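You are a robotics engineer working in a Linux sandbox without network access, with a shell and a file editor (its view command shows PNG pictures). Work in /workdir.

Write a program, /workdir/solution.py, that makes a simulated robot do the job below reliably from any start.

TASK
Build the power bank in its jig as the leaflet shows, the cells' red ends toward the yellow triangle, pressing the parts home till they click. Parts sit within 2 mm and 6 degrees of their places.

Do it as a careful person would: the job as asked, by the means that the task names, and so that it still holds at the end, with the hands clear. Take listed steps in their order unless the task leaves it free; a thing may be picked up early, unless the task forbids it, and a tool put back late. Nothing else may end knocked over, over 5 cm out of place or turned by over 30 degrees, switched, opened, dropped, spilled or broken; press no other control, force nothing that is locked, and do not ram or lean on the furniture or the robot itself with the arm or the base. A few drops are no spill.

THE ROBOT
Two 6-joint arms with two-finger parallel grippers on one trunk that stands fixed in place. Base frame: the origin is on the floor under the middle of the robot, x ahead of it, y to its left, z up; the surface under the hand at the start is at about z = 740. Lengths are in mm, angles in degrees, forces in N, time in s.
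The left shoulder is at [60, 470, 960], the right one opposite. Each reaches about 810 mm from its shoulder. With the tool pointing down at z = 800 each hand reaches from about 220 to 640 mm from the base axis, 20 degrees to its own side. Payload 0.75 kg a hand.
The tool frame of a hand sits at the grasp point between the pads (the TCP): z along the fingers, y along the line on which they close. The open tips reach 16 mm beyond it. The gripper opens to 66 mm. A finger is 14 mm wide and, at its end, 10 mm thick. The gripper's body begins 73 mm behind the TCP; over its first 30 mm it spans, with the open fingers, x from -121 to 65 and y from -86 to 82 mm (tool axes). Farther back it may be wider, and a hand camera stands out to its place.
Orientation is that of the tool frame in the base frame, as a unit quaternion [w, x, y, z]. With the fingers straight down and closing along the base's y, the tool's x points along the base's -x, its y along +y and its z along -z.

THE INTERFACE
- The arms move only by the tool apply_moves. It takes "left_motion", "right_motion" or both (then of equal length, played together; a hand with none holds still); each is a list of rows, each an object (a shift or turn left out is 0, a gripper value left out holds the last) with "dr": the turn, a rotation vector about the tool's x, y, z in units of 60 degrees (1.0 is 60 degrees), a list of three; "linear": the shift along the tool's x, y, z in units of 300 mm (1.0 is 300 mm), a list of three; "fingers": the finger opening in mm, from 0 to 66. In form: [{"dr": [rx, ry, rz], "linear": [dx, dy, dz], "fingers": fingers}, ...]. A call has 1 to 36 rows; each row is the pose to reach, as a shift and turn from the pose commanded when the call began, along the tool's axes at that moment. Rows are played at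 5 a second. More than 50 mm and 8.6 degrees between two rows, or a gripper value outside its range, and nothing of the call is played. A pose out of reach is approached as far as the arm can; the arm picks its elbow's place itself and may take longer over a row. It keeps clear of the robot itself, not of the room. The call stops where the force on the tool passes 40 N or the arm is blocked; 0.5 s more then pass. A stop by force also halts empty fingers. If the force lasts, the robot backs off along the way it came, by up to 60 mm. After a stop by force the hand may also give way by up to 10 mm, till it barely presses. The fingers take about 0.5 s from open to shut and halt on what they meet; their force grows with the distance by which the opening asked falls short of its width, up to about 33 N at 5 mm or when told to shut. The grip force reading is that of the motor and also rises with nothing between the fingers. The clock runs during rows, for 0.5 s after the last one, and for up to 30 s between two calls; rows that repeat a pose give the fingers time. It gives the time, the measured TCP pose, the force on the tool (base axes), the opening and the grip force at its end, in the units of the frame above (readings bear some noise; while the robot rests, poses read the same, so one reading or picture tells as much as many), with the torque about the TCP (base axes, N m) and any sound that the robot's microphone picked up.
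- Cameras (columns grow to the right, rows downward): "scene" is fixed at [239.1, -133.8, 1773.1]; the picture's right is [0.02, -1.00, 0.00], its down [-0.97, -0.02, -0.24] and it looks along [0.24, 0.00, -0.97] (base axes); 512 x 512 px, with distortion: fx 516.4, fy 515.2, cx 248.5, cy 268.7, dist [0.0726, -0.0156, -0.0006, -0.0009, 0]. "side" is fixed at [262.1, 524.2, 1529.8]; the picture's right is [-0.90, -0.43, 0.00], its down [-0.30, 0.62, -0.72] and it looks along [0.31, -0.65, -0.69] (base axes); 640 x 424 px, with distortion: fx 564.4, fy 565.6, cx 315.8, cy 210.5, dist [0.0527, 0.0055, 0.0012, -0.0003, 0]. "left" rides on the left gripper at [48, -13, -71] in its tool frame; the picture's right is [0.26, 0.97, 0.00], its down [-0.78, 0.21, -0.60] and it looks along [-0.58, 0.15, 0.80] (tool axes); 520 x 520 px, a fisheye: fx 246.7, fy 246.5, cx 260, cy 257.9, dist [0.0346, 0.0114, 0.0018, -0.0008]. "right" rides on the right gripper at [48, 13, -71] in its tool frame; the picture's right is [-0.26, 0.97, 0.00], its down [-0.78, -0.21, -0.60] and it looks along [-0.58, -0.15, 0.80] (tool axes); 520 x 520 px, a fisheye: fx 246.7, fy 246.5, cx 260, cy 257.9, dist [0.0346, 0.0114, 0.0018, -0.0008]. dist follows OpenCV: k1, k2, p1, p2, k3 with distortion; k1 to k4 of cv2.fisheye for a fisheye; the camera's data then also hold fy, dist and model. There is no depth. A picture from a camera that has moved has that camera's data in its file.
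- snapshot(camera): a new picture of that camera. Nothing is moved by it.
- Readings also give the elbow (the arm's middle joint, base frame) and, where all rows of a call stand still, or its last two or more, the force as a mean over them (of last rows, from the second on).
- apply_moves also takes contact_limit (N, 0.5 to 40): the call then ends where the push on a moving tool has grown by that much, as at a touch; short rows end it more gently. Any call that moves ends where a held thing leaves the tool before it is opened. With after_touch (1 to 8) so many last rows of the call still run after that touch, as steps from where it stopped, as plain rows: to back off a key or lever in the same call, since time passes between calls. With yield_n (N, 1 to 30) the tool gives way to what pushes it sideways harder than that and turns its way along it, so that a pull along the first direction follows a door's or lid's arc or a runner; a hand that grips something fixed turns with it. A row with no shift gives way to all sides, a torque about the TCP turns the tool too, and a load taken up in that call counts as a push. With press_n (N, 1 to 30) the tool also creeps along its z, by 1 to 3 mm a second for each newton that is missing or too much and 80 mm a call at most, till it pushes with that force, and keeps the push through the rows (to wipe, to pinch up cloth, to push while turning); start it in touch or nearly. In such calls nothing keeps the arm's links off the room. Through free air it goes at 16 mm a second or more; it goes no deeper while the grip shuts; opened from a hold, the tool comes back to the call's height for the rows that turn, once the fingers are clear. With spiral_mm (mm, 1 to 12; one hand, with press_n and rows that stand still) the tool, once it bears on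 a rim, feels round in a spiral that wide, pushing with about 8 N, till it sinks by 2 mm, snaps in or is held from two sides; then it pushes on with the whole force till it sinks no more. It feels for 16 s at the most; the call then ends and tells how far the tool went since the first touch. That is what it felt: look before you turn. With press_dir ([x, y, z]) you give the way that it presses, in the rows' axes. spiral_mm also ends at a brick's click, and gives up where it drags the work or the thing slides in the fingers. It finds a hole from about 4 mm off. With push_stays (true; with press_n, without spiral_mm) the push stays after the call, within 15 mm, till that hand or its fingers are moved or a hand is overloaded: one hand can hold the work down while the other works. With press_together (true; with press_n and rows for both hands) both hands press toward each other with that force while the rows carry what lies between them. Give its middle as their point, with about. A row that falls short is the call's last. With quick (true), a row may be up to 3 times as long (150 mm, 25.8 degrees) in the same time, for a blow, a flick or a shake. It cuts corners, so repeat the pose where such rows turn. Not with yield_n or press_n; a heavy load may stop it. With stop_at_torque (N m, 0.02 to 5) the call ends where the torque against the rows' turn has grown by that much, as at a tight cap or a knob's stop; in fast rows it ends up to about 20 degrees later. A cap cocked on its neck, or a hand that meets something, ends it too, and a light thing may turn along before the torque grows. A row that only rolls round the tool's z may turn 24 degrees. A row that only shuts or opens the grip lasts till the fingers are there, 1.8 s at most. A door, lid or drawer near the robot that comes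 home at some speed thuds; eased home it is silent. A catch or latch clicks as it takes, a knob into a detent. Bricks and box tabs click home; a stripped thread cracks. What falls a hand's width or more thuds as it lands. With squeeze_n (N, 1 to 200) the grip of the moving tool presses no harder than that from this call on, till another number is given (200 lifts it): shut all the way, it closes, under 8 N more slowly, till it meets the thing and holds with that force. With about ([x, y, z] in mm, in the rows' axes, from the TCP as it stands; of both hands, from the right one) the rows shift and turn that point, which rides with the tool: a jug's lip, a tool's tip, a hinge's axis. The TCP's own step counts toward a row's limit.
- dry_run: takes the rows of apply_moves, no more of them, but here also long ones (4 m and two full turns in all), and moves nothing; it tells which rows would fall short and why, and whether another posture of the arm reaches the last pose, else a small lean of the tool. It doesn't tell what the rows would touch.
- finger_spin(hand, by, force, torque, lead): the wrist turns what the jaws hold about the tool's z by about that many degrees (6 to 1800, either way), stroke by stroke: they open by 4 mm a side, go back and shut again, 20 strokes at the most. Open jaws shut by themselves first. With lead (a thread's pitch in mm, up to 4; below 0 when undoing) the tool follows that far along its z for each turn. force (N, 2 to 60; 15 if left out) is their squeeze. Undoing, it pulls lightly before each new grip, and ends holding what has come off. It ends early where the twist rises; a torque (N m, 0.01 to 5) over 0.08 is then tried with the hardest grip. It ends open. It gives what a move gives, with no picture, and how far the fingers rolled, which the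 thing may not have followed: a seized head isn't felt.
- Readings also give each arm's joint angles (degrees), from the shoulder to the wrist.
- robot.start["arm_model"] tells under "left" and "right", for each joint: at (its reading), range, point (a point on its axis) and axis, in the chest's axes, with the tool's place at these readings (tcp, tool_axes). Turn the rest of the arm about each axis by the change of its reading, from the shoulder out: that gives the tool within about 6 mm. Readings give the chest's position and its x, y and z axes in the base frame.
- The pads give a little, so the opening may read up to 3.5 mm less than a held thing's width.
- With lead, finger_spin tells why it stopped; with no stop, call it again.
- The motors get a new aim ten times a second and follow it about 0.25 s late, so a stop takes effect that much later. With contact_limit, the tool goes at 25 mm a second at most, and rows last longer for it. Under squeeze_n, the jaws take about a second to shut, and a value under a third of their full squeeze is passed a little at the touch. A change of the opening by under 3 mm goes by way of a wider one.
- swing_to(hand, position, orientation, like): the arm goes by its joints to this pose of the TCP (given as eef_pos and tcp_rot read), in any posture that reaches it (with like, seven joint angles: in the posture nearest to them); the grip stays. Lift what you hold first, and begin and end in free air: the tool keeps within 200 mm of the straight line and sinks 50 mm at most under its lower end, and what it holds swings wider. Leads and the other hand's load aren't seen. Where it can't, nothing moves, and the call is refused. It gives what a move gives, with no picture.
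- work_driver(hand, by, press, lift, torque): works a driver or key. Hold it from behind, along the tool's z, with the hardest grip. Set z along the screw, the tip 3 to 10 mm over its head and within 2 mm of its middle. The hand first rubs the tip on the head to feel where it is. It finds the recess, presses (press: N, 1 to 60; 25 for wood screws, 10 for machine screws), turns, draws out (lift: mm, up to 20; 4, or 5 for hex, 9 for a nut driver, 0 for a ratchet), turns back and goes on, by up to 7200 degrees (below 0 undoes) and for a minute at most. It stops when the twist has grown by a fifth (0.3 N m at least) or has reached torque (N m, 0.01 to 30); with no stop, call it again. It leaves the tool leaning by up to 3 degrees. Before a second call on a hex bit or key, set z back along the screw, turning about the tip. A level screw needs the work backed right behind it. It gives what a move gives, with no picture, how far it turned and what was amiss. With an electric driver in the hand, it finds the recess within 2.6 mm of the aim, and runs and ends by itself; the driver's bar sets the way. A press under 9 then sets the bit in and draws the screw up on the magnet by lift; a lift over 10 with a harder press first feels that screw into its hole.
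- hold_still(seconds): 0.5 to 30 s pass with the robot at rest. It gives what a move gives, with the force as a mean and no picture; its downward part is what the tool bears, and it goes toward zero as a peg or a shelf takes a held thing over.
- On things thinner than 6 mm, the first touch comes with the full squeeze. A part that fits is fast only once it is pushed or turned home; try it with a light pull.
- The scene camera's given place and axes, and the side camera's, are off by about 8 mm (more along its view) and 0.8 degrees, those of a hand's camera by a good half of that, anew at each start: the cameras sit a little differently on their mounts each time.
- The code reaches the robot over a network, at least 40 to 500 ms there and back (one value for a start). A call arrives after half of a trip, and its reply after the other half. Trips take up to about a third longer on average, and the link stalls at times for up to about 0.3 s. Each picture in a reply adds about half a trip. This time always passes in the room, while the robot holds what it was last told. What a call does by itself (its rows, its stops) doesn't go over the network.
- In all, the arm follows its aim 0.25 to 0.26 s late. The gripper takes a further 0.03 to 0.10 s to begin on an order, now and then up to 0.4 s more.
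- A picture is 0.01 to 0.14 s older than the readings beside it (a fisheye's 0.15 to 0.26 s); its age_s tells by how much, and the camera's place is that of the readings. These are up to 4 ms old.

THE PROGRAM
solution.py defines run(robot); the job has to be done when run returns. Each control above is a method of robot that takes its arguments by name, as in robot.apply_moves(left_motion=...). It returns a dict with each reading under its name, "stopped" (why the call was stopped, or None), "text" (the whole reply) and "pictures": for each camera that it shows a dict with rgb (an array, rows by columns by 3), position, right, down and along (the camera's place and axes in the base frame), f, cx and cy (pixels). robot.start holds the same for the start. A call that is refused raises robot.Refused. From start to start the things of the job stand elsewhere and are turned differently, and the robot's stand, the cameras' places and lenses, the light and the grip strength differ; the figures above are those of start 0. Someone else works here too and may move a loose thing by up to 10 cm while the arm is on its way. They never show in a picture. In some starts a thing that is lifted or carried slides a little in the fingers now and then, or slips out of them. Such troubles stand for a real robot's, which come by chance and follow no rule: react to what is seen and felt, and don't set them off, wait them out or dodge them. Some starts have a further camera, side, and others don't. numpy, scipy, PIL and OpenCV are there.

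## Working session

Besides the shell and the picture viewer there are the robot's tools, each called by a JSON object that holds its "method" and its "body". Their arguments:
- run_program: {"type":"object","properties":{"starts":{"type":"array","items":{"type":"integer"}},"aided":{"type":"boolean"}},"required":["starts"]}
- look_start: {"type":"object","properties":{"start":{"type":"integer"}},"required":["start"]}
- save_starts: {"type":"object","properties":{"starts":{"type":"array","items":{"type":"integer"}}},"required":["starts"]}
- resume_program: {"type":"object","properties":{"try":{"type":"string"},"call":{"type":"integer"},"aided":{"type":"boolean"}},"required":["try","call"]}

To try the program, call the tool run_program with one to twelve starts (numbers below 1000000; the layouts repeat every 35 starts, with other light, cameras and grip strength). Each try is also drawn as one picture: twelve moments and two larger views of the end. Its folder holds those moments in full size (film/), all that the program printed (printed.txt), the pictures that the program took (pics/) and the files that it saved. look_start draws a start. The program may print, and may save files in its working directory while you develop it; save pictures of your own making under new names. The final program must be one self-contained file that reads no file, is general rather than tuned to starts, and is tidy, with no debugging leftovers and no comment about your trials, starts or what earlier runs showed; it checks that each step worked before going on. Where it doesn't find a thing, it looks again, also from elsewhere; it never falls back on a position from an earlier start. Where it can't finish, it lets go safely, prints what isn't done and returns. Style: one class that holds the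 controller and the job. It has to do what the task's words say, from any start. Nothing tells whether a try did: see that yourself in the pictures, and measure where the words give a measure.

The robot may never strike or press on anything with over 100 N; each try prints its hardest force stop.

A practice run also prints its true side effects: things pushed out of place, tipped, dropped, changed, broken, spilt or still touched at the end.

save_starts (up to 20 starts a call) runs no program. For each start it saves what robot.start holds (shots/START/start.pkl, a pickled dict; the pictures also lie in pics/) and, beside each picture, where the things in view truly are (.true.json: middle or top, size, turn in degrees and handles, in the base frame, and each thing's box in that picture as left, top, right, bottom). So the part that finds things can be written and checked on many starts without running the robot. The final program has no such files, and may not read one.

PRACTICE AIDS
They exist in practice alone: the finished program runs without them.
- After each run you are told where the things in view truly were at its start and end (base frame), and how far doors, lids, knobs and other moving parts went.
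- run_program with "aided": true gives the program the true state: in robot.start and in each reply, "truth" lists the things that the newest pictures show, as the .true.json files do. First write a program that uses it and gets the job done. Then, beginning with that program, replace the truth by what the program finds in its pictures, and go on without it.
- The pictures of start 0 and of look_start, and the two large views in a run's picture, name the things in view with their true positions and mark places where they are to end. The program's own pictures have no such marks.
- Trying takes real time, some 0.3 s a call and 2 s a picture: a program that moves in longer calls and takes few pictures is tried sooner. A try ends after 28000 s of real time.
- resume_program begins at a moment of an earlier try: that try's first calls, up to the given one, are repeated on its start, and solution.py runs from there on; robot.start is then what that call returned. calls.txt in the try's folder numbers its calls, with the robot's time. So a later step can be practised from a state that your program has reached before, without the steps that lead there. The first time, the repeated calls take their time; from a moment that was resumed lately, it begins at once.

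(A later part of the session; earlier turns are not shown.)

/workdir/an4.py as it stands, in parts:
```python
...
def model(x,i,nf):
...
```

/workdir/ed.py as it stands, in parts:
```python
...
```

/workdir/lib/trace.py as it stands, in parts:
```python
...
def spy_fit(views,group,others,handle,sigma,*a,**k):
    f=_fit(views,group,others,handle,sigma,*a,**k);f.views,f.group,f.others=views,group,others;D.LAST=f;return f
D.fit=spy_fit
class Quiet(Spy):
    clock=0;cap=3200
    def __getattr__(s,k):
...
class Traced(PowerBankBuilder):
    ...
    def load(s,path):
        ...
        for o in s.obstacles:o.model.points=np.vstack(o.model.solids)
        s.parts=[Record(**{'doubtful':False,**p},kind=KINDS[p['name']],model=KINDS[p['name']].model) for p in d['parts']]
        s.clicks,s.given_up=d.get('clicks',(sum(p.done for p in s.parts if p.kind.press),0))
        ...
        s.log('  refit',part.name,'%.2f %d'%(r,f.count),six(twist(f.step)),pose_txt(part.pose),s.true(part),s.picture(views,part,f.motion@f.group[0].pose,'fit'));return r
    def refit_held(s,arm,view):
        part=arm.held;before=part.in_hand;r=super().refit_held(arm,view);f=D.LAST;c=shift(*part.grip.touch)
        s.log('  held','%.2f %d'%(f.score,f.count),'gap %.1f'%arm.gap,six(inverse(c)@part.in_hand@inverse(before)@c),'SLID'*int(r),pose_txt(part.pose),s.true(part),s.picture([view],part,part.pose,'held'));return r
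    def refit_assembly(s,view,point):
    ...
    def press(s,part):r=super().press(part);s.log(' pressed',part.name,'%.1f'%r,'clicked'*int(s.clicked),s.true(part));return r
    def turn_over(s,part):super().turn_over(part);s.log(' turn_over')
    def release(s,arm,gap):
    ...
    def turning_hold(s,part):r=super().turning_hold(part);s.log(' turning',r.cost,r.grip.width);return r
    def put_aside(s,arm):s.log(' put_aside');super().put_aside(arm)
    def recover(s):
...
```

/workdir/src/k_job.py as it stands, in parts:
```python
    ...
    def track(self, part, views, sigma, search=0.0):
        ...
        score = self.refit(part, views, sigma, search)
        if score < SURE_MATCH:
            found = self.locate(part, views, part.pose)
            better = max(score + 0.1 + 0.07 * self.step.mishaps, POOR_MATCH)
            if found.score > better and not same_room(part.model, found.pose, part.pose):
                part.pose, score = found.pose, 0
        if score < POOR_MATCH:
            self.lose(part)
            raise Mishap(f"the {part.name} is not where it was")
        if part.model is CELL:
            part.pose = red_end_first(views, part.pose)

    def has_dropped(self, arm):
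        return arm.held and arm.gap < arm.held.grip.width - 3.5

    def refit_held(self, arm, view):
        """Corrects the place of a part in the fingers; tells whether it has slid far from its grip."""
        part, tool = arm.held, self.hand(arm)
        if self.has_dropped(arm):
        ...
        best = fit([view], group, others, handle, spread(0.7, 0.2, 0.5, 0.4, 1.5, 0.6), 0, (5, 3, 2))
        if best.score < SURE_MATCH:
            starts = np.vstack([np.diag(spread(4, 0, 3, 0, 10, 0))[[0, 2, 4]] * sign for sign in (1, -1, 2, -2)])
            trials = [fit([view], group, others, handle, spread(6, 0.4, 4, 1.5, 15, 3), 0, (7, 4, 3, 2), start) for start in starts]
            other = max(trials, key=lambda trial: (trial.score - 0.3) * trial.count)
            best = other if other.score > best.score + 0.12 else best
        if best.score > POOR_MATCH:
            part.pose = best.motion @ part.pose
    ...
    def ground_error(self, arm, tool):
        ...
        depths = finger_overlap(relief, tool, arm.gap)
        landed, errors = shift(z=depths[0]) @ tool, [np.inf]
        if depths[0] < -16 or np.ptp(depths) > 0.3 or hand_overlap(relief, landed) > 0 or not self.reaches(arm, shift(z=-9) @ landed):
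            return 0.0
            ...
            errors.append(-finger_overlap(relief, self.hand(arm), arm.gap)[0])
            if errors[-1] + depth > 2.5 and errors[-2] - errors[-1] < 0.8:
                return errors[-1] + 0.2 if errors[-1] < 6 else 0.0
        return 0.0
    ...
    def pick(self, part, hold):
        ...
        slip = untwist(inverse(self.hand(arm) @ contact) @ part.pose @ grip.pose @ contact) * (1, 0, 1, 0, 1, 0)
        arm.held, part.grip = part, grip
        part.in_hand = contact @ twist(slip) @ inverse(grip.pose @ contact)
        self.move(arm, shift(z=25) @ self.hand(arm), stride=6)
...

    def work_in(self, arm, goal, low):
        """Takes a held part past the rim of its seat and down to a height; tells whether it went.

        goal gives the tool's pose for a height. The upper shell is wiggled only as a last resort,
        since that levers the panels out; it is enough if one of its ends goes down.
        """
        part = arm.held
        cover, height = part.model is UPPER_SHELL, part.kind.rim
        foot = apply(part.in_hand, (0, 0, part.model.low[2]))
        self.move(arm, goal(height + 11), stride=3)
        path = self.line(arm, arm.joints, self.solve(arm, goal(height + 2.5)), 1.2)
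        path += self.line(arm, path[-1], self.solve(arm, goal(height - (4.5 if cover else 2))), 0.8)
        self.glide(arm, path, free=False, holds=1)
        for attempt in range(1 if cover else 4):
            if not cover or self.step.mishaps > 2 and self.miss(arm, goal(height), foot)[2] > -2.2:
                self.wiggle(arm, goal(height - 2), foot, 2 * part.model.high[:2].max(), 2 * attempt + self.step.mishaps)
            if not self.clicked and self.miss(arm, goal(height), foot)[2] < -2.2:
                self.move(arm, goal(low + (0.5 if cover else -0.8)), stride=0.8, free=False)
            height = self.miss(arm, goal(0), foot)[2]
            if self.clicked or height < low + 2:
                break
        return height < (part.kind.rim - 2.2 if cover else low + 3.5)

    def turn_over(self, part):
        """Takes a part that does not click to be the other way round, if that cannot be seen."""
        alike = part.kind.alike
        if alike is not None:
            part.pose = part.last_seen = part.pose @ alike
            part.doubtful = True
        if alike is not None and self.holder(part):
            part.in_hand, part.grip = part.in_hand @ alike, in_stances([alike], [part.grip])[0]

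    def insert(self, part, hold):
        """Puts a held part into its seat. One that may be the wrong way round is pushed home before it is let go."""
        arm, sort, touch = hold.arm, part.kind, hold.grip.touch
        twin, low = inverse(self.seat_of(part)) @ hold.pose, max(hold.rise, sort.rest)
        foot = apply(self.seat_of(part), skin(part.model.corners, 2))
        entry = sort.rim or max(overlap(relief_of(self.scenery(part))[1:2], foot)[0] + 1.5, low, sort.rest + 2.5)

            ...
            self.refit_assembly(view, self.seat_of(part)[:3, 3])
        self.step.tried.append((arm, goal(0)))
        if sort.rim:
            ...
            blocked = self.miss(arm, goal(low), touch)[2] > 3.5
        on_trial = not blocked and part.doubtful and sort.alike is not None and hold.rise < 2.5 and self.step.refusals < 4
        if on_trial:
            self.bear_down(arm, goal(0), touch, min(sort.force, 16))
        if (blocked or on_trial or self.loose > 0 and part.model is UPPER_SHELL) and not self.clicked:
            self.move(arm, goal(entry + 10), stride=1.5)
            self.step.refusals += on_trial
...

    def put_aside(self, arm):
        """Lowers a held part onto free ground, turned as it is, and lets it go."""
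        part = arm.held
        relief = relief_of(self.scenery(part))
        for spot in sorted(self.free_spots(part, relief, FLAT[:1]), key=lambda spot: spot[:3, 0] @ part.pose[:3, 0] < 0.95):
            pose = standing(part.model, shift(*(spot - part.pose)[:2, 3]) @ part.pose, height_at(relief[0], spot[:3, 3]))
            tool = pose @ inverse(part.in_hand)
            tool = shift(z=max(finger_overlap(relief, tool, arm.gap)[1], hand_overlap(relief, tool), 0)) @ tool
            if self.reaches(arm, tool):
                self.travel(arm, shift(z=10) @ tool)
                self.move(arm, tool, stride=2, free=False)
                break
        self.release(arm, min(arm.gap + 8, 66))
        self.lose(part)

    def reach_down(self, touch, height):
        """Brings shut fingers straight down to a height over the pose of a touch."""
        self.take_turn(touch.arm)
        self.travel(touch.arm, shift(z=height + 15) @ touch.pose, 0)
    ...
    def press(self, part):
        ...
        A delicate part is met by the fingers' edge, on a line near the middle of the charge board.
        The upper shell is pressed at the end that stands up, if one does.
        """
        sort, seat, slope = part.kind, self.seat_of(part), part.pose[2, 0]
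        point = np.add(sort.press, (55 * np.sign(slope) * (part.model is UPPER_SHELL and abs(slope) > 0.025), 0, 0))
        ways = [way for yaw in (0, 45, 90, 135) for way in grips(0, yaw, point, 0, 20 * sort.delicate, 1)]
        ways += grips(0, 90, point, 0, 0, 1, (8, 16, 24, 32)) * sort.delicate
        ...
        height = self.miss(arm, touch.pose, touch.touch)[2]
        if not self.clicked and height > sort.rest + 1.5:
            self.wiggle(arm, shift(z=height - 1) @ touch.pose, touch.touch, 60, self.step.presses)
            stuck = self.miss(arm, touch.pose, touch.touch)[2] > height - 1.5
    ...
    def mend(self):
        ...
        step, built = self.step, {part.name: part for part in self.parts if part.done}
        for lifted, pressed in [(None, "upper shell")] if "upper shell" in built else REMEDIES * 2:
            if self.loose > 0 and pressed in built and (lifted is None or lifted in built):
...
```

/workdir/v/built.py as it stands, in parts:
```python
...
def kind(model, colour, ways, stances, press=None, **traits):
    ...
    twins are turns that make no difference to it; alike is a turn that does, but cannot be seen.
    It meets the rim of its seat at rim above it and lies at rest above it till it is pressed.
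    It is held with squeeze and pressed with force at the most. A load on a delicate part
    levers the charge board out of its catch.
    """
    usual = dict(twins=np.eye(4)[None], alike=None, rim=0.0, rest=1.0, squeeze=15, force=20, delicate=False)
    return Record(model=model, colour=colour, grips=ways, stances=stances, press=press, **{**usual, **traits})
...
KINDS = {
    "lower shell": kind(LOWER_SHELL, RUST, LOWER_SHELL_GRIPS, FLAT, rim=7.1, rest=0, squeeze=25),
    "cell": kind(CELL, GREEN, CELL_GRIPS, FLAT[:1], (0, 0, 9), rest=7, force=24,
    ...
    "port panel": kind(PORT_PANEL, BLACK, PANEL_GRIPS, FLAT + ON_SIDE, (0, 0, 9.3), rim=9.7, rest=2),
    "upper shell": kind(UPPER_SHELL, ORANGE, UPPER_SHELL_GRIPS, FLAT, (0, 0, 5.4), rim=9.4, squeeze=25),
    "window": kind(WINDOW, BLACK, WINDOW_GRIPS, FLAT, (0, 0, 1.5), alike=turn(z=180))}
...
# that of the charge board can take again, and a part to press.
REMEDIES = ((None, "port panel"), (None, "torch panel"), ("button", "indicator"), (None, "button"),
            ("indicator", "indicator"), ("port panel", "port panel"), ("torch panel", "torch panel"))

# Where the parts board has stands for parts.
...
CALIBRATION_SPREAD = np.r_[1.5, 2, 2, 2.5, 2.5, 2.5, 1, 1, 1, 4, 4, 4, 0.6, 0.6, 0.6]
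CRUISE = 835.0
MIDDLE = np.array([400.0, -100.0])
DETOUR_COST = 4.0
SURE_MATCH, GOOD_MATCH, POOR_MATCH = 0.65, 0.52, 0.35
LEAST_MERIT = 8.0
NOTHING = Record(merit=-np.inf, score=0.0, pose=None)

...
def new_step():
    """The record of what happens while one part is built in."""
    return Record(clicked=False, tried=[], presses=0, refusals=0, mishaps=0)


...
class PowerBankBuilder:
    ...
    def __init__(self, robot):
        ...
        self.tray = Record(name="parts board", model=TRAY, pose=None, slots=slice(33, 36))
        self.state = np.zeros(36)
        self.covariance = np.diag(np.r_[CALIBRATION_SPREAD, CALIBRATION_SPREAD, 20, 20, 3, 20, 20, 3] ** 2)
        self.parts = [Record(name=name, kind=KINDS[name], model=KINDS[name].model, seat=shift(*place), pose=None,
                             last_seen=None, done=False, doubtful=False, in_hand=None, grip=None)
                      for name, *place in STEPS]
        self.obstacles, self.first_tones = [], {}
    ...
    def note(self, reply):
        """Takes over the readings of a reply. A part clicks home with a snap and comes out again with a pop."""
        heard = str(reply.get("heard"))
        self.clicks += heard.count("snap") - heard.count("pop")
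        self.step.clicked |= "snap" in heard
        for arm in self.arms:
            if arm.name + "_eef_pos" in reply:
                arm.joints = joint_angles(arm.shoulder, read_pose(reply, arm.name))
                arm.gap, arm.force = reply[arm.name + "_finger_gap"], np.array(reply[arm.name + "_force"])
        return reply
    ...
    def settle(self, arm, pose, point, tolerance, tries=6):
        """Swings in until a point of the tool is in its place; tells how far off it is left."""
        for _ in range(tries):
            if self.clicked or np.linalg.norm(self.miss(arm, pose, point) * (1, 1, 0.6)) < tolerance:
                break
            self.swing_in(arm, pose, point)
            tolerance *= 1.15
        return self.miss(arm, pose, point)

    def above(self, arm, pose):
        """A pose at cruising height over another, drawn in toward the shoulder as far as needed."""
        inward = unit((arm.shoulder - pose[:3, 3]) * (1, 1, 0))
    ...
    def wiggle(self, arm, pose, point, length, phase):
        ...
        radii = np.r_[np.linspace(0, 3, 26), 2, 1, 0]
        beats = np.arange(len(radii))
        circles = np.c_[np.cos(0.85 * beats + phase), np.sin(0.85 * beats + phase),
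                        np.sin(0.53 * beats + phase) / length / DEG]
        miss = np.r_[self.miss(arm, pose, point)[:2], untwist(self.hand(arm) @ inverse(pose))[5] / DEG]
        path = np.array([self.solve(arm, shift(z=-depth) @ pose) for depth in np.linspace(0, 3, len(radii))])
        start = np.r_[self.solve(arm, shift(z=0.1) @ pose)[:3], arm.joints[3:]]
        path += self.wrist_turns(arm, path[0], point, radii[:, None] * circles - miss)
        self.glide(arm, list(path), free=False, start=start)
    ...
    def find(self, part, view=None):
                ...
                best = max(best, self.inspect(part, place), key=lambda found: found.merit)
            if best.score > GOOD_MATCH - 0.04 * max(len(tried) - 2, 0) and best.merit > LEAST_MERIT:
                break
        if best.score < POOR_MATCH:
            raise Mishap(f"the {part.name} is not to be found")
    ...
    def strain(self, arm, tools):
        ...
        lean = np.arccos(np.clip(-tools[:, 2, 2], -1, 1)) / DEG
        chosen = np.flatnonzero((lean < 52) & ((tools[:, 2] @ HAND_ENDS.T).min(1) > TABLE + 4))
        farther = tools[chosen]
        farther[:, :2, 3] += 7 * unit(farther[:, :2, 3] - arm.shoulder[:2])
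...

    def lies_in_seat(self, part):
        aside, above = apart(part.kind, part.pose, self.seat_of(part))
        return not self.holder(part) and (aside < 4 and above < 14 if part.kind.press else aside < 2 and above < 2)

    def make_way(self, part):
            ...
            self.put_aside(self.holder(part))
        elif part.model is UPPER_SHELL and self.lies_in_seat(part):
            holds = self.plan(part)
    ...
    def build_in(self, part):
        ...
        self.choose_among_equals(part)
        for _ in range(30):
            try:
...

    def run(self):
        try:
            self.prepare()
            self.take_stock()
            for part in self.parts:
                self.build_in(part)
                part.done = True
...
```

```bash
cd /workdir && ./py - <<'EOF'
from ed import sub
# ---- control
sub('h_','''        self.state = np.zeros(36)
        self.covariance = np.diag(np.r_[CALIBRATION_SPREAD, CALIBRATION_SPREAD, 20, 20, 3, 20, 20, 3] ** 2)
''','''        self.state, self.covariance = np.zeros(36), np.diag(STATE_SPREAD ** 2)
''')
sub('h_','''CRUISE = 835.0
''','''STATE_SPREAD = np.r_[CALIBRATION_SPREAD, CALIBRATION_SPREAD, 20, 20, 3, 20, 20, 3]
CRUISE = 835.0
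''')
sub('h_','''                             last_seen=None, done=False, doubtful=False, in_hand=None, grip=None)
''','''                             last_seen=None, home=None, done=False, doubtful=False, in_hand=None, grip=None)
''')
sub('h_','''        """Takes over the readings of a reply. A part clicks home with a snap and comes out again with a pop."""
''','''        """Takes over the readings of a reply.

        A part clicks home with a snap and comes out again with a pop. The upper shell is let go
        above its catch, so a snap while it is held is that of a part under it.
        """
''')
sub('h_','''        self.step.clicked |= "snap" in heard
''','''        self.step.clicked |= "snap" in heard and not any(arm.held and arm.held.model is UPPER_SHELL for arm in self.arms)
''')
sub('h_','''LEAST_MERIT = 8.0
''','''LEAST_MERIT, HIGH_MERIT = 8.0, 32.0
''')
sub('h_','''    return Record(clicked=False, tried=[], presses=0, refusals=0, mishaps=0)
''','''    return Record(clicked=False, tried=[], presses=0, refusals=0, mishaps=0, nudge=0.0)


def circles(radii, length, phase):
    """Offsets in x, y and yaw by which a part of some length circles about its place."""
    beats = np.arange(len(radii))
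    return radii[:, None] * np.c_[np.cos(0.85 * beats + phase), np.sin(0.85 * beats + phase),
                                  np.sin(0.53 * beats + phase) / length / DEG]
''')
sub('h_','''        beats = np.arange(len(radii))
        circles = np.c_[np.cos(0.85 * beats + phase), np.sin(0.85 * beats + phase),
                        np.sin(0.53 * beats + phase) / length / DEG]
        miss =''','''        miss =''')
sub('h_','radii[:, None] * circles - miss)','circles(radii, length, phase) - miss)')
sub('h_','''        """Swings in until a point of the tool is in its place; tells how far off it is left."""
        for _ in range(tries):
            if self.clicked or np.linalg.norm(self.miss(arm, pose, point) * (1, 1, 0.6)) < tolerance:
                break
''','''        """Swings in until a point of the tool is in its place; tells how far off it is left.

        A held part that has come down too far may be about to click, and is not lifted again.
        """
        for _ in range(tries):
            miss = self.miss(arm, pose, point)
            sunk = arm.held and miss[2] < -2 and np.hypot(*miss[:2]) < 1.3
            if self.clicked or sunk or np.linalg.norm(miss * (1, 1, 0.6)) < tolerance:
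                break
''')
# ---- sight
sub('i_','''        for arm in self.arms:
            self.synchronise(arm)
        view = self.overview()
''','''        self.state, self.covariance, self.calibrated = np.zeros(36), np.diag(STATE_SPREAD ** 2), False
        for arm in self.arms:
            self.synchronise(arm)
        view = self.overview()
''')
sub('i_','''            if best.score > GOOD_MATCH - 0.04 * max(len(tried) - 2, 0) and best.merit > LEAST_MERIT:
                break
''','''            enough = POOR_MATCH if best.merit > HIGH_MERIT else GOOD_MATCH - 0.04 * max(len(tried) - 2, 0)
            if best.score > enough and best.merit > LEAST_MERIT:
                break
''')
sub('i_','''                self.lose(part)
                self.find(part, view)
''','''                self.lose(part)
                try:
                    self.find(part, view)
                except Mishap:
                    self.recover()
''')
sub('j_','''        chosen = np.flatnonzero((lean < 52) & ((tools[:, 2] @ HAND_ENDS.T).min(1) > TABLE + 4))
''','''        clear = ((tools[:, 2] @ HAND_ENDS.T).min(1) > TABLE + 4) & (tools[:, 0, 3] > TRUNK_FRONT + 18)
        chosen = np.flatnonzero((lean < 52) & clear)
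''')
# ---- handling
sub('k_','''        if score < SURE_MATCH:
            found = self.locate(part, views, part.pose)
            better = max(score + 0.1 + 0.07 * self.step.mishaps, POOR_MATCH)
            if found.score > better and not same_room(part.model, found.pose, part.pose):
                part.pose, score = found.pose, 0
        if score < POOR_MATCH:
            self.lose(part)
''','''        leniency = min(0.05 * self.step.mishaps, 0.2)
        moved = score < POOR_MATCH - leniency
        if score < SURE_MATCH and not moved:
            found = self.locate(part, views, part.pose)
            moved = found.score > score + 0.2 + leniency and not same_room(part.model, found.pose, part.pose)
        if moved:
            self.lose(part)
''')
sub('k_','''    def refit_held(self, arm, view):
        """Corrects the place of a part in the fingers; tells whether it has slid far from its grip."""
''','''    def refit_held(self, arm, view, leant_on=False):
        """Corrects the place of a part in the fingers; tells whether it has slid far from its grip.

        A part that has been leant on may have pivoted between the pads.
        """
''')
sub('k_','''        if best.score < SURE_MATCH:
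            starts = np.vstack([np.diag(spread(4, 0, 3, 0, 10, 0))[[0, 2, 4]] * sign for sign in (1, -1, 2, -2)])
            trials = [fit([view], group, others, handle, spread(6, 0.4, 4, 1.5, 15, 3), 0, (7, 4, 3, 2), start) for start in starts]
            other = max(trials, key=lambda trial: (trial.score - 0.3) * trial.count)
            best = other if other.score > best.score + 0.12 else best
''','''        if leant_on:
            steps, sigma, margin = [np.eye(6)[4] * 3 / part.model.high.max()], spread(0.7, 0.2, 0.5, 0.4, 10, 0.6), 0.05
        else:
            steps, sigma, margin = np.diag(spread(4, 0, 3, 0, 10, 0))[[0, 2, 4]], spread(6, 0.4, 4, 1.5, 15, 3), 0.12
        if leant_on or best.score < SURE_MATCH:
            trials = [fit([view], group, others, handle, sigma, 0, (7, 4, 3, 2), step * times)
                      for step, times in product(steps, (1, -1, 2, -2))]
            other = max(trials, key=lambda trial: (trial.score - 0.3) * trial.count)
            best = other if other.score > best.score + margin else best
''')
sub('k_','''        landed, errors = shift(z=depths[0]) @ tool, [np.inf]
''','''        landed, errors = shift(z=depths[0]) @ tool, [np.inf, np.inf]
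''')
sub('k_','''            if errors[-1] + depth > 2.5 and errors[-2] - errors[-1] < 0.8:
''','''            if errors[-1] + depth > 2.5 and errors[-2 if errors[-1] < 2 else -3] - errors[-1] < 0.8:
''')
sub('k_','''        arm.held, part.grip = part, grip
''','''        arm.held, part.grip, part.home = part, grip, part.home if self.lies_on_jig(part) else part.pose
''')
a=open('/workdir/src/k_job.py').read()
old=a[a.index('    def work_in('):a.index('    def turn_over(')]
sub('k_',old,'''    def work_in(self, arm, goal, low):
        """Takes a held part past the rim of its seat and down to a height; goal gives the tool's pose for a height."""
        part = arm.held
        rim, foot = part.kind.rim, apply(part.in_hand, (0, 0, part.model.low[2]))
        self.move(arm, goal(rim + 11), stride=3)
        path = self.line(arm, arm.joints, self.solve(arm, goal(rim + 2.5)), 1.2)
        self.glide(arm, path + self.line(arm, path[-1], self.solve(arm, goal(rim - 2)), 0.8), free=False, holds=1)
        height = rim
        for attempt in range(4):
            self.wiggle(arm, goal(height - 2), foot, 2 * part.model.high.max(), 2 * attempt + self.step.mishaps)
            if not self.clicked and self.miss(arm, goal(height), foot)[2] < -2.2:
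                self.move(arm, goal(low - 0.8), stride=0.8, free=False)
            height = self.miss(arm, goal(0), foot)[2]
            if self.clicked or height < low + 2:
                break

    def lower_over(self, arm, goal):
        """Lowers the upper shell over the panels in one move, in circles too small to lever them out."""
        part, tries = arm.held, self.step.mishaps
        rim, foot = part.kind.rim, apply(part.in_hand, (0, 0, part.model.low[2]))
        nudge = shift(*(self.step.nudge * self.jig.pose[:3, 0]))
        self.move(arm, nudge @ goal(rim + 11), stride=3)
        approach = self.line(arm, arm.joints, self.solve(arm, nudge @ goal(rim + 2.5)), 1.2)
        path = np.array([self.solve(arm, nudge @ goal(height)) for height in np.linspace(rim + 2.3, rim - 5, 30)])
        radii = min(1.2 + 0.06 * tries, 1.7) * np.interp(np.arange(30), (0, 3, 25, 29), (0, 1, 1, 0))
        path += self.wrist_turns(arm, path[0], foot, circles(radii, 2 * part.model.high[0], 2.4 * tries))
        self.glide(arm, approach + list(path), free=False)

    def is_caught(self, arm, low):
        """Whether an end of a held part rests on the rim of its seat. The low end of the upper shell is the outer one."""
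        part = arm.held
        self.refit_held(arm, self.look(arm), leant_on=True)
        if part.model is UPPER_SHELL and abs(part.pose[2, 0]) > 0.02:
            self.step.nudge = np.clip(self.step.nudge + 0.5 * np.sign(part.pose[2, 0]), -1, 1)
        return apart(part.kind, part.pose, self.seat_of(part))[1] > max(part.kind.rim - 2, low + 1.5)

''')
old=a[a.index('        self.step.tried.append((arm, goal(0)))'):a.index('        on_trial = not blocked')]
sub('k_',old,'''        if not cover or self.step.mishaps > 6:
            self.step.tried.append((arm, goal(0)))
        if cover:
            self.lower_over(arm, goal)
            blocked = self.is_caught(arm, low) or self.loose > 0
        elif sort.rim:
            self.work_in(arm, goal, low)
            blocked = not self.clicked and self.is_caught(arm, low)
        else:
            self.settle(arm, goal(entry), touch, 0.45)
            if not self.clicked:
                self.move(arm, goal(low - 0.8), stride=0.8, free=False)
            blocked = self.miss(arm, goal(low), touch)[2] > 3.5
''')
sub('k_','''        arm, sort, touch = hold.arm, part.kind, hold.grip.touch
        twin, low''','''        arm, sort, touch, cover = hold.arm, part.kind, hold.grip.touch, part.model is UPPER_SHELL
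        twin, low''')
sub('k_','low, sort.rest + 2.5)','low, sort.rest + 3)')
sub('k_','''        if (blocked or on_trial or self.loose > 0 and part.model is UPPER_SHELL) and not self.clicked:
''','''        if (blocked or on_trial) and not self.clicked:
''')
a=open('/workdir/src/k_job.py').read()
old=a[a.index('    def put_aside('):a.index('    def reach_down(')]
sub('k_',old,'''    def put_aside(self, arm):
        """Lowers a held part, turned as it is, where it was taken, onto free ground or else where it is, and lets it go."""
        part = arm.held
        relief = relief_of(self.scenery(part))
        part.pose = self.hand(arm) @ part.in_hand
        spots = [part.home] * (part.home is not None) + self.free_spots(part, relief, FLAT[:1])
        for spot in spots + [part.pose]:
            pose = shift(*(spot - part.pose)[:2, 3]) @ spun(part.pose, heading(spot) - heading(part.pose))
            tool = shift(z=overlap(relief[:1], apply(pose, skin(part.model.corners, 2)))[0]) @ pose @ inverse(part.in_hand)
            tool = shift(z=max(finger_overlap(relief, tool, arm.gap)[1], hand_overlap(relief, tool), 0)) @ tool
            if np.isfinite(self.strain(arm, tool)):
                self.travel(arm, shift(z=10) @ tool)
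                self.move(arm, tool, stride=2, free=False)
                break
        self.release(arm, min(arm.gap + 8, 66))
        self.lose(part)

''')
sub('k_','''        The upper shell is pressed at the end that stands up, if one does.
        """
        sort, seat, slope = part.kind, self.seat_of(part), part.pose[2, 0]
        point = np.add(sort.press, (55 * np.sign(slope) * (part.model is UPPER_SHELL and abs(slope) > 0.025), 0, 0))
''','''        A part that stands too high is wiggled, except for the upper shell, which would lever the panels out.
        """
        sort, seat, point = part.kind, self.seat_of(part), part.kind.press
''')
sub('k_','''        if not self.clicked and height > sort.rest + 1.5:
''','''        if not self.clicked and height > sort.rest + 1.5 and part.model is not UPPER_SHELL:
''')
sub('k_','else REMEDIES * 2:','else REMEDIES:')
sub('f_','''REMEDIES = ((None, "port panel"), (None, "torch panel"), ("button", "indicator"), (None, "button"),
            ("indicator", "indicator"), ("port panel", "port panel"), ("torch panel", "torch panel"))
''','''REMEDIES = ((None, "port panel"), (None, "torch panel"), (None, "port panel"), (None, "torch panel"),
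            ("port panel", "port panel"), ("torch panel", "torch panel"), (None, "button"),
            ("button", "indicator"), ("indicator", "indicator"), (None, "button"))
''')
# ---- job
sub('l_','''    def lies_in_seat(self, part):
        aside, above = apart(part.kind, part.pose, self.seat_of(part))
        return not self.holder(part) and (aside < 4 and above < 14 if part.kind.press else aside < 2 and above < 2)
''','''    def lies_on_jig(self, part):
        return (np.abs(apply(inverse(self.jig.pose), part.pose[:3, 3])) < JIG.high + 5)[:2].all()

    def lies_in_seat(self, part):
        """Whether a part lies near enough to its seat to be pressed home, or in it if it needs no pressing."""
        return not self.holder(part) and (np.array(apart(part.kind, part.pose, self.seat_of(part))) < part.kind.leeway).all()
''')
sub('l_','part.model is UPPER_SHELL and self.lies_in_seat(part):','part.model is UPPER_SHELL and self.lies_on_jig(part):')
sub('l_','for _ in range(30):','for _ in range(40):')
sub('l_','''        try:
            self.prepare()
            self.take_stock()
''','''        try:
            self.persist(self.prepare)
            self.persist(self.take_stock)
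''')
sub('l_','''    def run(self):
''','''    def persist(self, action):
        """Does something, up to three times if it goes wrong."""
        for _ in range(2):
            with suppress(Mishap):
                return action()
            self.recover()
        return action()

    def run(self):
''')
sub('f_','''    It meets the rim of its seat at rim above it and lies at rest above it till it is pressed.
''','''    It meets the rim of its seat at rim above it and lies at rest above it till it is pressed;
    it is taken out again if it lies beside or above its seat by more than leeway.
''')
sub('f_','rim=0.0, rest=1.0, squeeze=15, force=20, delicate=False)','rim=0.0, rest=1.0, leeway=(4, 14), squeeze=15, force=20,\n                 delicate=False)')
sub('f_','rim=7.1, rest=0, squeeze=25)','rim=7.1, rest=0, leeway=(2, 2), squeeze=25)')
sub('f_','rim=9.4, squeeze=25)','rim=9.4, leeway=(2.5, 3.8), squeeze=25)')
sub('lib/trace.py','''    def refit_held(s,arm,view):
        part=arm.held;before=part.in_hand;r=super().refit_held(arm,view);f=D.LAST;c=shift(*part.grip.touch)
        s.log('  held',''','''    def is_caught(s,arm,low):
        r=super().is_caught(arm,low);p=arm.held;s.log('  caught' if r else '  in',six(inverse(s.seat_of(p))@p.pose),'%.1f'%apart(p.kind,p.pose,s.seat_of(p))[1],'low %.1f'%low,'nudge',s.step.nudge,arm.force);return r
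    def refit_held(s,arm,view,**k):
        part=arm.held;before=part.in_hand;D.ALL=[];r=super().refit_held(arm,view,**k);f=D.ALL[0];c=shift(*part.grip.touch)
        s.log('  held','(%.2f)'%max(g.score for g in D.ALL),''')
sub('lib/trace.py','D.LAST=f;return f','D.LAST=f;D.ALL=getattr(D,"ALL",[])[-20:]+[f];return f')
sub('lib/trace.py',"{'doubtful':False,**p}","{'doubtful':False,'home':None,**p}")
EOF
cat > sol_trace.py <<'EOF'
import sys,os; sys.path.insert(0,'/workdir')
from lib.trace import *
def run(robot): go(robot)
EOF
grep -n "def insert" -A48 src/k_job.py
```

```text
207:    def insert(self, part, hold):
208-        """Puts a held part into its seat. One that may be the wrong way round is pushed home before it is let go."""
209-        arm, sort, touch, cover = hold.arm, part.kind, hold.grip.touch, part.model is UPPER_SHELL
210-        twin, low = inverse(self.seat_of(part)) @ hold.pose, max(hold.rise, sort.rest)
211-        foot = apply(self.seat_of(part), skin(part.model.corners, 2))
212-        entry = sort.rim or max(overlap(relief_of(self.scenery(part))[1:2], foot)[0] + 1.5, low, sort.rest + 3)
213-
214-        def goal(height):
215-            return shift(z=height) @ self.seat_of(part) @ twin @ inverse(part.in_hand)
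216-
217-        for height in (entry + 15, entry + (7 if sort.rim else 3)):
218-            self.travel(arm, goal(height))
219-            view = self.look(arm)
220-            if self.refit_held(arm, view):
221-                return
222-            self.refit_assembly(view, self.seat_of(part)[:3, 3])
223-        if not cover or self.step.mishaps > 6:
224-            self.step.tried.append((arm, goal(0)))
225-        if cover:
226-            self.lower_over(arm, goal)
227-            blocked = self.is_caught(arm, low) or self.loose > 0
228-        elif sort.rim:
229-            self.work_in(arm, goal, low)
230-            blocked = not self.clicked and self.is_caught(arm, low)
231-        else:
232-            self.settle(arm, goal(entry), touch, 0.45)
233-            if not self.clicked:
234-                self.move(arm, goal(low - 0.8), stride=0.8, free=False)
235-            blocked = self.miss(arm, goal(low), touch)[2] > 3.5
236-        on_trial = not blocked and part.doubtful and sort.alike is not None and hold.rise < 2.5 and self.step.refusals < 4
237-        if on_trial:
238-            self.bear_down(arm, goal(0), touch, min(sort.force, 16))
239-        if (blocked or on_trial) and not self.clicked:
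240-            self.move(arm, goal(entry + 10), stride=1.5)
241-            self.step.refusals += on_trial
242-            if on_trial and self.step.refusals % 2 == 0:
243-                self.turn_over(part)
244-            raise Mishap(f"the {part.name} does not go in")
245-        self.release(arm, hold.gap)
246-        if not self.clicked:
247-            view = self.look(arm)
248-            self.refit_assembly(view, self.seat_of(part)[:3, 3])
249-            part.pose = shift(z=sort.rest) @ self.seat_of(part)
250-            self.track(part, [view], spread(1, 1, 1.5, 1, 1, 2))
251-
252-    def roll_free(self, part):
253-        """Rolls a cell under the fingertips, away from what it lies against or nearer; tells whether there was a way."""
254-        relief, options = self.relief_around(part), []
255-        level = shift(*part.pose[:3, 3]) @ turn(z=heading(part.pose))
```

```bash
cd /workdir && ./py - <<'EOF'
from ed import sub
sub('k_','''        part = arm.held
        self.refit_held(arm, self.look(arm), leant_on=True)
''','''        part, view = arm.held, self.look(arm)
        self.refit_held(arm, view, leant_on=True)
        self.refit_assembly(view, self.seat_of(part)[:3, 3])
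''')
sub('k_','"""Lowers a held part, turned as it is, where it was taken, onto free ground or else where it is, and lets it go."""','"""Lowers a held part where it was taken, or onto free ground, or else where it is, and lets it go."""')
EOF
for s in 17 8 9 10 12 11 6; do a=$(grep 'STEP 10' runs/038_start$s/log.txt | awk '{print $1}'); ./lg 038 $s $a | grep -A1 -E 'release.*seat \([0-9. -]* 77[5-7]' | grep 'refit upper' | cut -c1-130 | sed "s/^/$s/"; done; grep -h -A2 'release.*76[56]\.[0-9] h' runs/038*/log.txt | grep 'refit lower' | cut -c1-150 | sed -E 's/ +/ /g'
```

```text
17 486 1484 refit upper shell 0.47 381 [0.29 -0.61 0.66 -0.05 0.03 0.3] (309.1 84.8 746.1 h30.3) TRUE(306 87 746 h31) #101
17 534 1658 refit upper shell 0.92 384 [0.1 -0.62 1.33 -0.21 -0.08 -0.16] (416.9 -4.0 778.0 h-0.5) TRUE(414 -1 778 h0) #114
8 930 2640 refit upper shell 0.90 390 [0.28 -0.11 1.24 0.29 0.16 0.08] (363.8 200.3 777.7 h-0.3) TRUE(365 200 778 h0) #184
9 708 2002 refit upper shell 0.91 372 [-0.13 -0.11 1.26 0.6 -0.02 -0.05] (365.5 200.7 778.4 h-0.5) TRUE(364 200 778 h0) #149
10 590 1704 refit upper shell 0.48 529 [0.14 -0.03 4.15 0.01 2.18 0.14] (359.4 102.7 781.3 h0.1) TRUE(367 100 782 h0 t3) #118
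10 680 1953 refit upper shell 0.91 289 [-0.05 0.17 1.04 -0.46 -0.07 -0.02] (358.8 103.1 778.4 h-0.1) TRUE(365 100 778 h0) #132
12 702 2045 refit upper shell 0.93 393 [1.03 -0.76 4.79 0.3 3.09 -0.16] (366.8 197.9 781.7 h-0.2) TRUE(366 199 782 h0 t3) #142
11 736 2077 refit upper shell 0.94 367 [1.13 -0.71 4.82 -0.22 3.07 -0.01] (366.4 198.9 781.8 h0.2) TRUE(366 200 782 h0 t3) #147
6 644 1758 refit upper shell 0.88 388 [1.46 -0.28 4.75 -0.12 3.23 -0.06] (360.4 206.0 781.6 h0.8) TRUE(365 200 782 h0 t3) #129
 145 502 refit lower shell 0.65 1443 [ 0.14 -0.27 0.18 0.37 -0.08 -0.07] (359.1 102.7 766.5 h0.2 up1.00) TRUE(365 100 767 h0 t0) #20
 188 642 refit lower shell 0.61 1302 [ 0.36 -0.3 0.03 -0.3 0.13 0.01] (365.3 200.0 766.1 h0.2 up1.00) TRUE(365 200 767 h0 t0) #27
 169 576 refit lower shell 0.62 1422 [ 0.37 -0.25 0.23 0.23 -0.05 0.09] (366.5 197.2 766.2 h-0.1 up1.00) TRUE(365 200 767 h0 t0) #24
 143 472 refit lower shell 0.65 1322 [-0.21 -0.23 0.34 0.03 -0.02 -0.14] (365.1 46.2 766.3 h-0.7 up1.00) TRUE(365 50 767 h0 t0) #20
 143 508 refit lower shell 0.67 1405 [-0.05 0.05 0.28 -0.23 -0.04 -0. ] (418.1 -3.0 766.8 h-0.3 up1.00) TRUE(415 0 767 h0 t0) #22
 152 484 refit lower shell 0.63 1311 [ 0.28 -0.52 0.4 0.18 -0.11 -0.01] (410.9 43.3 766.4 h-0.5 up1.00) TRUE(415 50 767 h0 t0) #22
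 176 618 refit lower shell 0.64 1398 [ 0.12 -0.29 0.2 0.29 -0.12 -0.08] (363.6 200.6 766.6 h0.6 up1.00) TRUE(365 200 767 h0 t0) #20
 151 495 refit lower shell 0.66 1426 [ 0.01 0.38 0.2 0.21 -0.08 -0. ] (360.4 205.7 766.1 h0.8 up1.00) TRUE(365 200 767 h0 t0) #20
 143 446 refit lower shell 0.65 1444 [-0.04 -0.16 0.21 0.3 -0.04 -0.1 ] (360.0 100.6 766.5 h0.1 up1.00) TRUE(365 100 767 h0 t0) #20
 147 463 refit lower shell 0.65 1392 [-0.24 0.21 0.27 0.1 -0.04 0.02] (363.5 199.8 766.0 h-0.3 up1.00) TRUE(365 200 767 h0 t0) #20
 181 599 refit lower shell 0.63 1377 [ 0.38 -0.35 0.13 -0.26 0.07 0.04] (366.8 199.0 766.3 h-0.4 up1.00) TRUE(365 200 767 h0 t0) #26
```

```bash
cd /workdir && ./py - <<'EOF'
from ed import sub
sub('f_','rim=9.4, leeway=(2.5, 3.8), squeeze=25)','rim=9.4, rest=2, leeway=(2.5, 4.2),\n                        squeeze=25)')
sub('k_','> max(part.kind.rim - 2, low + 1.5)','> max(part.kind.rim - 1.5, low + 1.5)')
EOF
cat lib/exp.py | head -30
cat > t22.py <<'EOF'
from lib.rp import *
for run,s,n,i in (('038',9,701,10),('038',11,679,10),('038',26,761,9)):
    b,arm,v=ck(run,s,n);part=b.parts[i]
    calls=[]
    def play(a,aims,gap=None,**o):calls.append(len(aims))
    b.play=play;b.step.nudge=0.
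    hold=b.plan(part)[1]
    t=time.time()
    try:b.insert(part,hold)
    except Mishap as m:print('mishap',m)
    print(calls,b.step.nudge,time.time()-t,six(inverse(b.seat_of(part))@part.pose) if part.pose is not None else None)
    b,arm,v=ck(run,s,n);part=b.parts[i];b.play=play
    if i==10:part.home=b.tray.pose@stand_of(part.name)
    tr=b.travel
    b.travel=lambda a,p,g=None:print('travel',(p@part.in_hand)[:3,3],heading(p@part.in_hand))
    t=time.time();b.put_aside(arm);print(time.time()-t)
EOF
./py t22.py
```

```text
# experiment helpers
from lib.dev import *
import lib.dev as D
from tools_montage import mont
FITS=[]
_fit=D.fit
def spy_fit(views,group,others,handle,sigma,*a,**k):
    f=_fit(views,group,others,handle,sigma,*a,**k);f.views,f.group,f.others=views,group,others;D.LAST=f;return f
D.fit=spy_fit
def setup_truth(b,s):
    T=shot_things(s);used=[];b.parts=[]
    c=np.array([t for t in T if t['name']=='upper shell'][0]['centre'])
    for l,o in((b.jig,[37,187]),(b.tray,[52,-28])):
        b.state[l.slots]=[c[0]+o[0],c[1]+o[1],0];l.pose=b.landmark_pose(l,b.state)
    for name,x,y,z in STEPS:
        t=[t for t in T if t['name']==TRUE_NAME.get(name,name) and not any(t is u for u in used)]
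        pose=None
        if t:used.append(t[0]);pose=shift(*t[0]['centre'])@turn(z=t[0]['yaw']+90)@turn(y=t[0]['tilt']*(t[0]['tilt']>45 and name!='cell'))
        if t and name!='cell' and t[0]['tilt']>45:pose=leaning(KINDS[name].model,shift(*t[0]['centre'])@turn(z=t[0]['yaw']+90)@turn(y=90),relief_of([body(TRAY,b.tray.pose)]))
        b.parts.append(Record(name=name,kind=KINDS[name],model=KINDS[name].model,pose=pose,seat=shift(x,y,z),last_seen=None,done=False,in_hand=None,grip=None))
class Dev(PowerBankBuilder):
    shots=0
    def show(self,tag,span=None,c=None):
        f=D.LAST;G=[body(t.model,f.motion@t.pose) for t in f.group];Dev.shots+=1
        print('  fit#%d %s'%(Dev.shots,tag),six(twist(f.step)),'%.2f %d'%(f.score,f.count))
        try:
            if c is None:cv2.imwrite('f%03d.jpg'%Dev.shots,draw(f.views[-1],G,f.others,n=400))
            else:cv2.imwrite('f%03d.jpg'%Dev.shots,draw(f.views[-1],G,f.others,c,span,n=400))
        except Exception as e:print('draw',e)
    def refit(self,part,*a,**k):
mishap the upper shell does not go in
[3, 3, 4, 36, 5] 0.0 4.0625622272491455 [ 0.28  0.12 16.04 -0.54  0.18  0.13]
travel [328.22  13.89 768.62] -0.38223508548893753
0.5355980396270752
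mishap the upper shell does not go in
[3, 3, 4, 36, 5] 0.0 4.000666379928589 [-0.1   1.53 15.74  0.1   0.28  0.28]
travel [329.21  12.75 768.83] 0.236580541060452
0.5254430770874023
mishap the port panel does not go in
[28, 28, 84, 211, 31, 31, 31, 31, 165] 0.0 6.036239385604858 [ 0.35 -0.16 15.75  0.59  0.08  0.01]
travel [322.   -40.   764.32] -2.0685423676304734e-14
0.4686849117279053
```

```bash
cd /workdir && df -h . | tail -1 && sed -i 's/cap=3200/cap=3000/' lib/trace.py && cp sol_trace.py solution.py
```

```text
/dev/vda        252G  6.4G   75G   8% /
```

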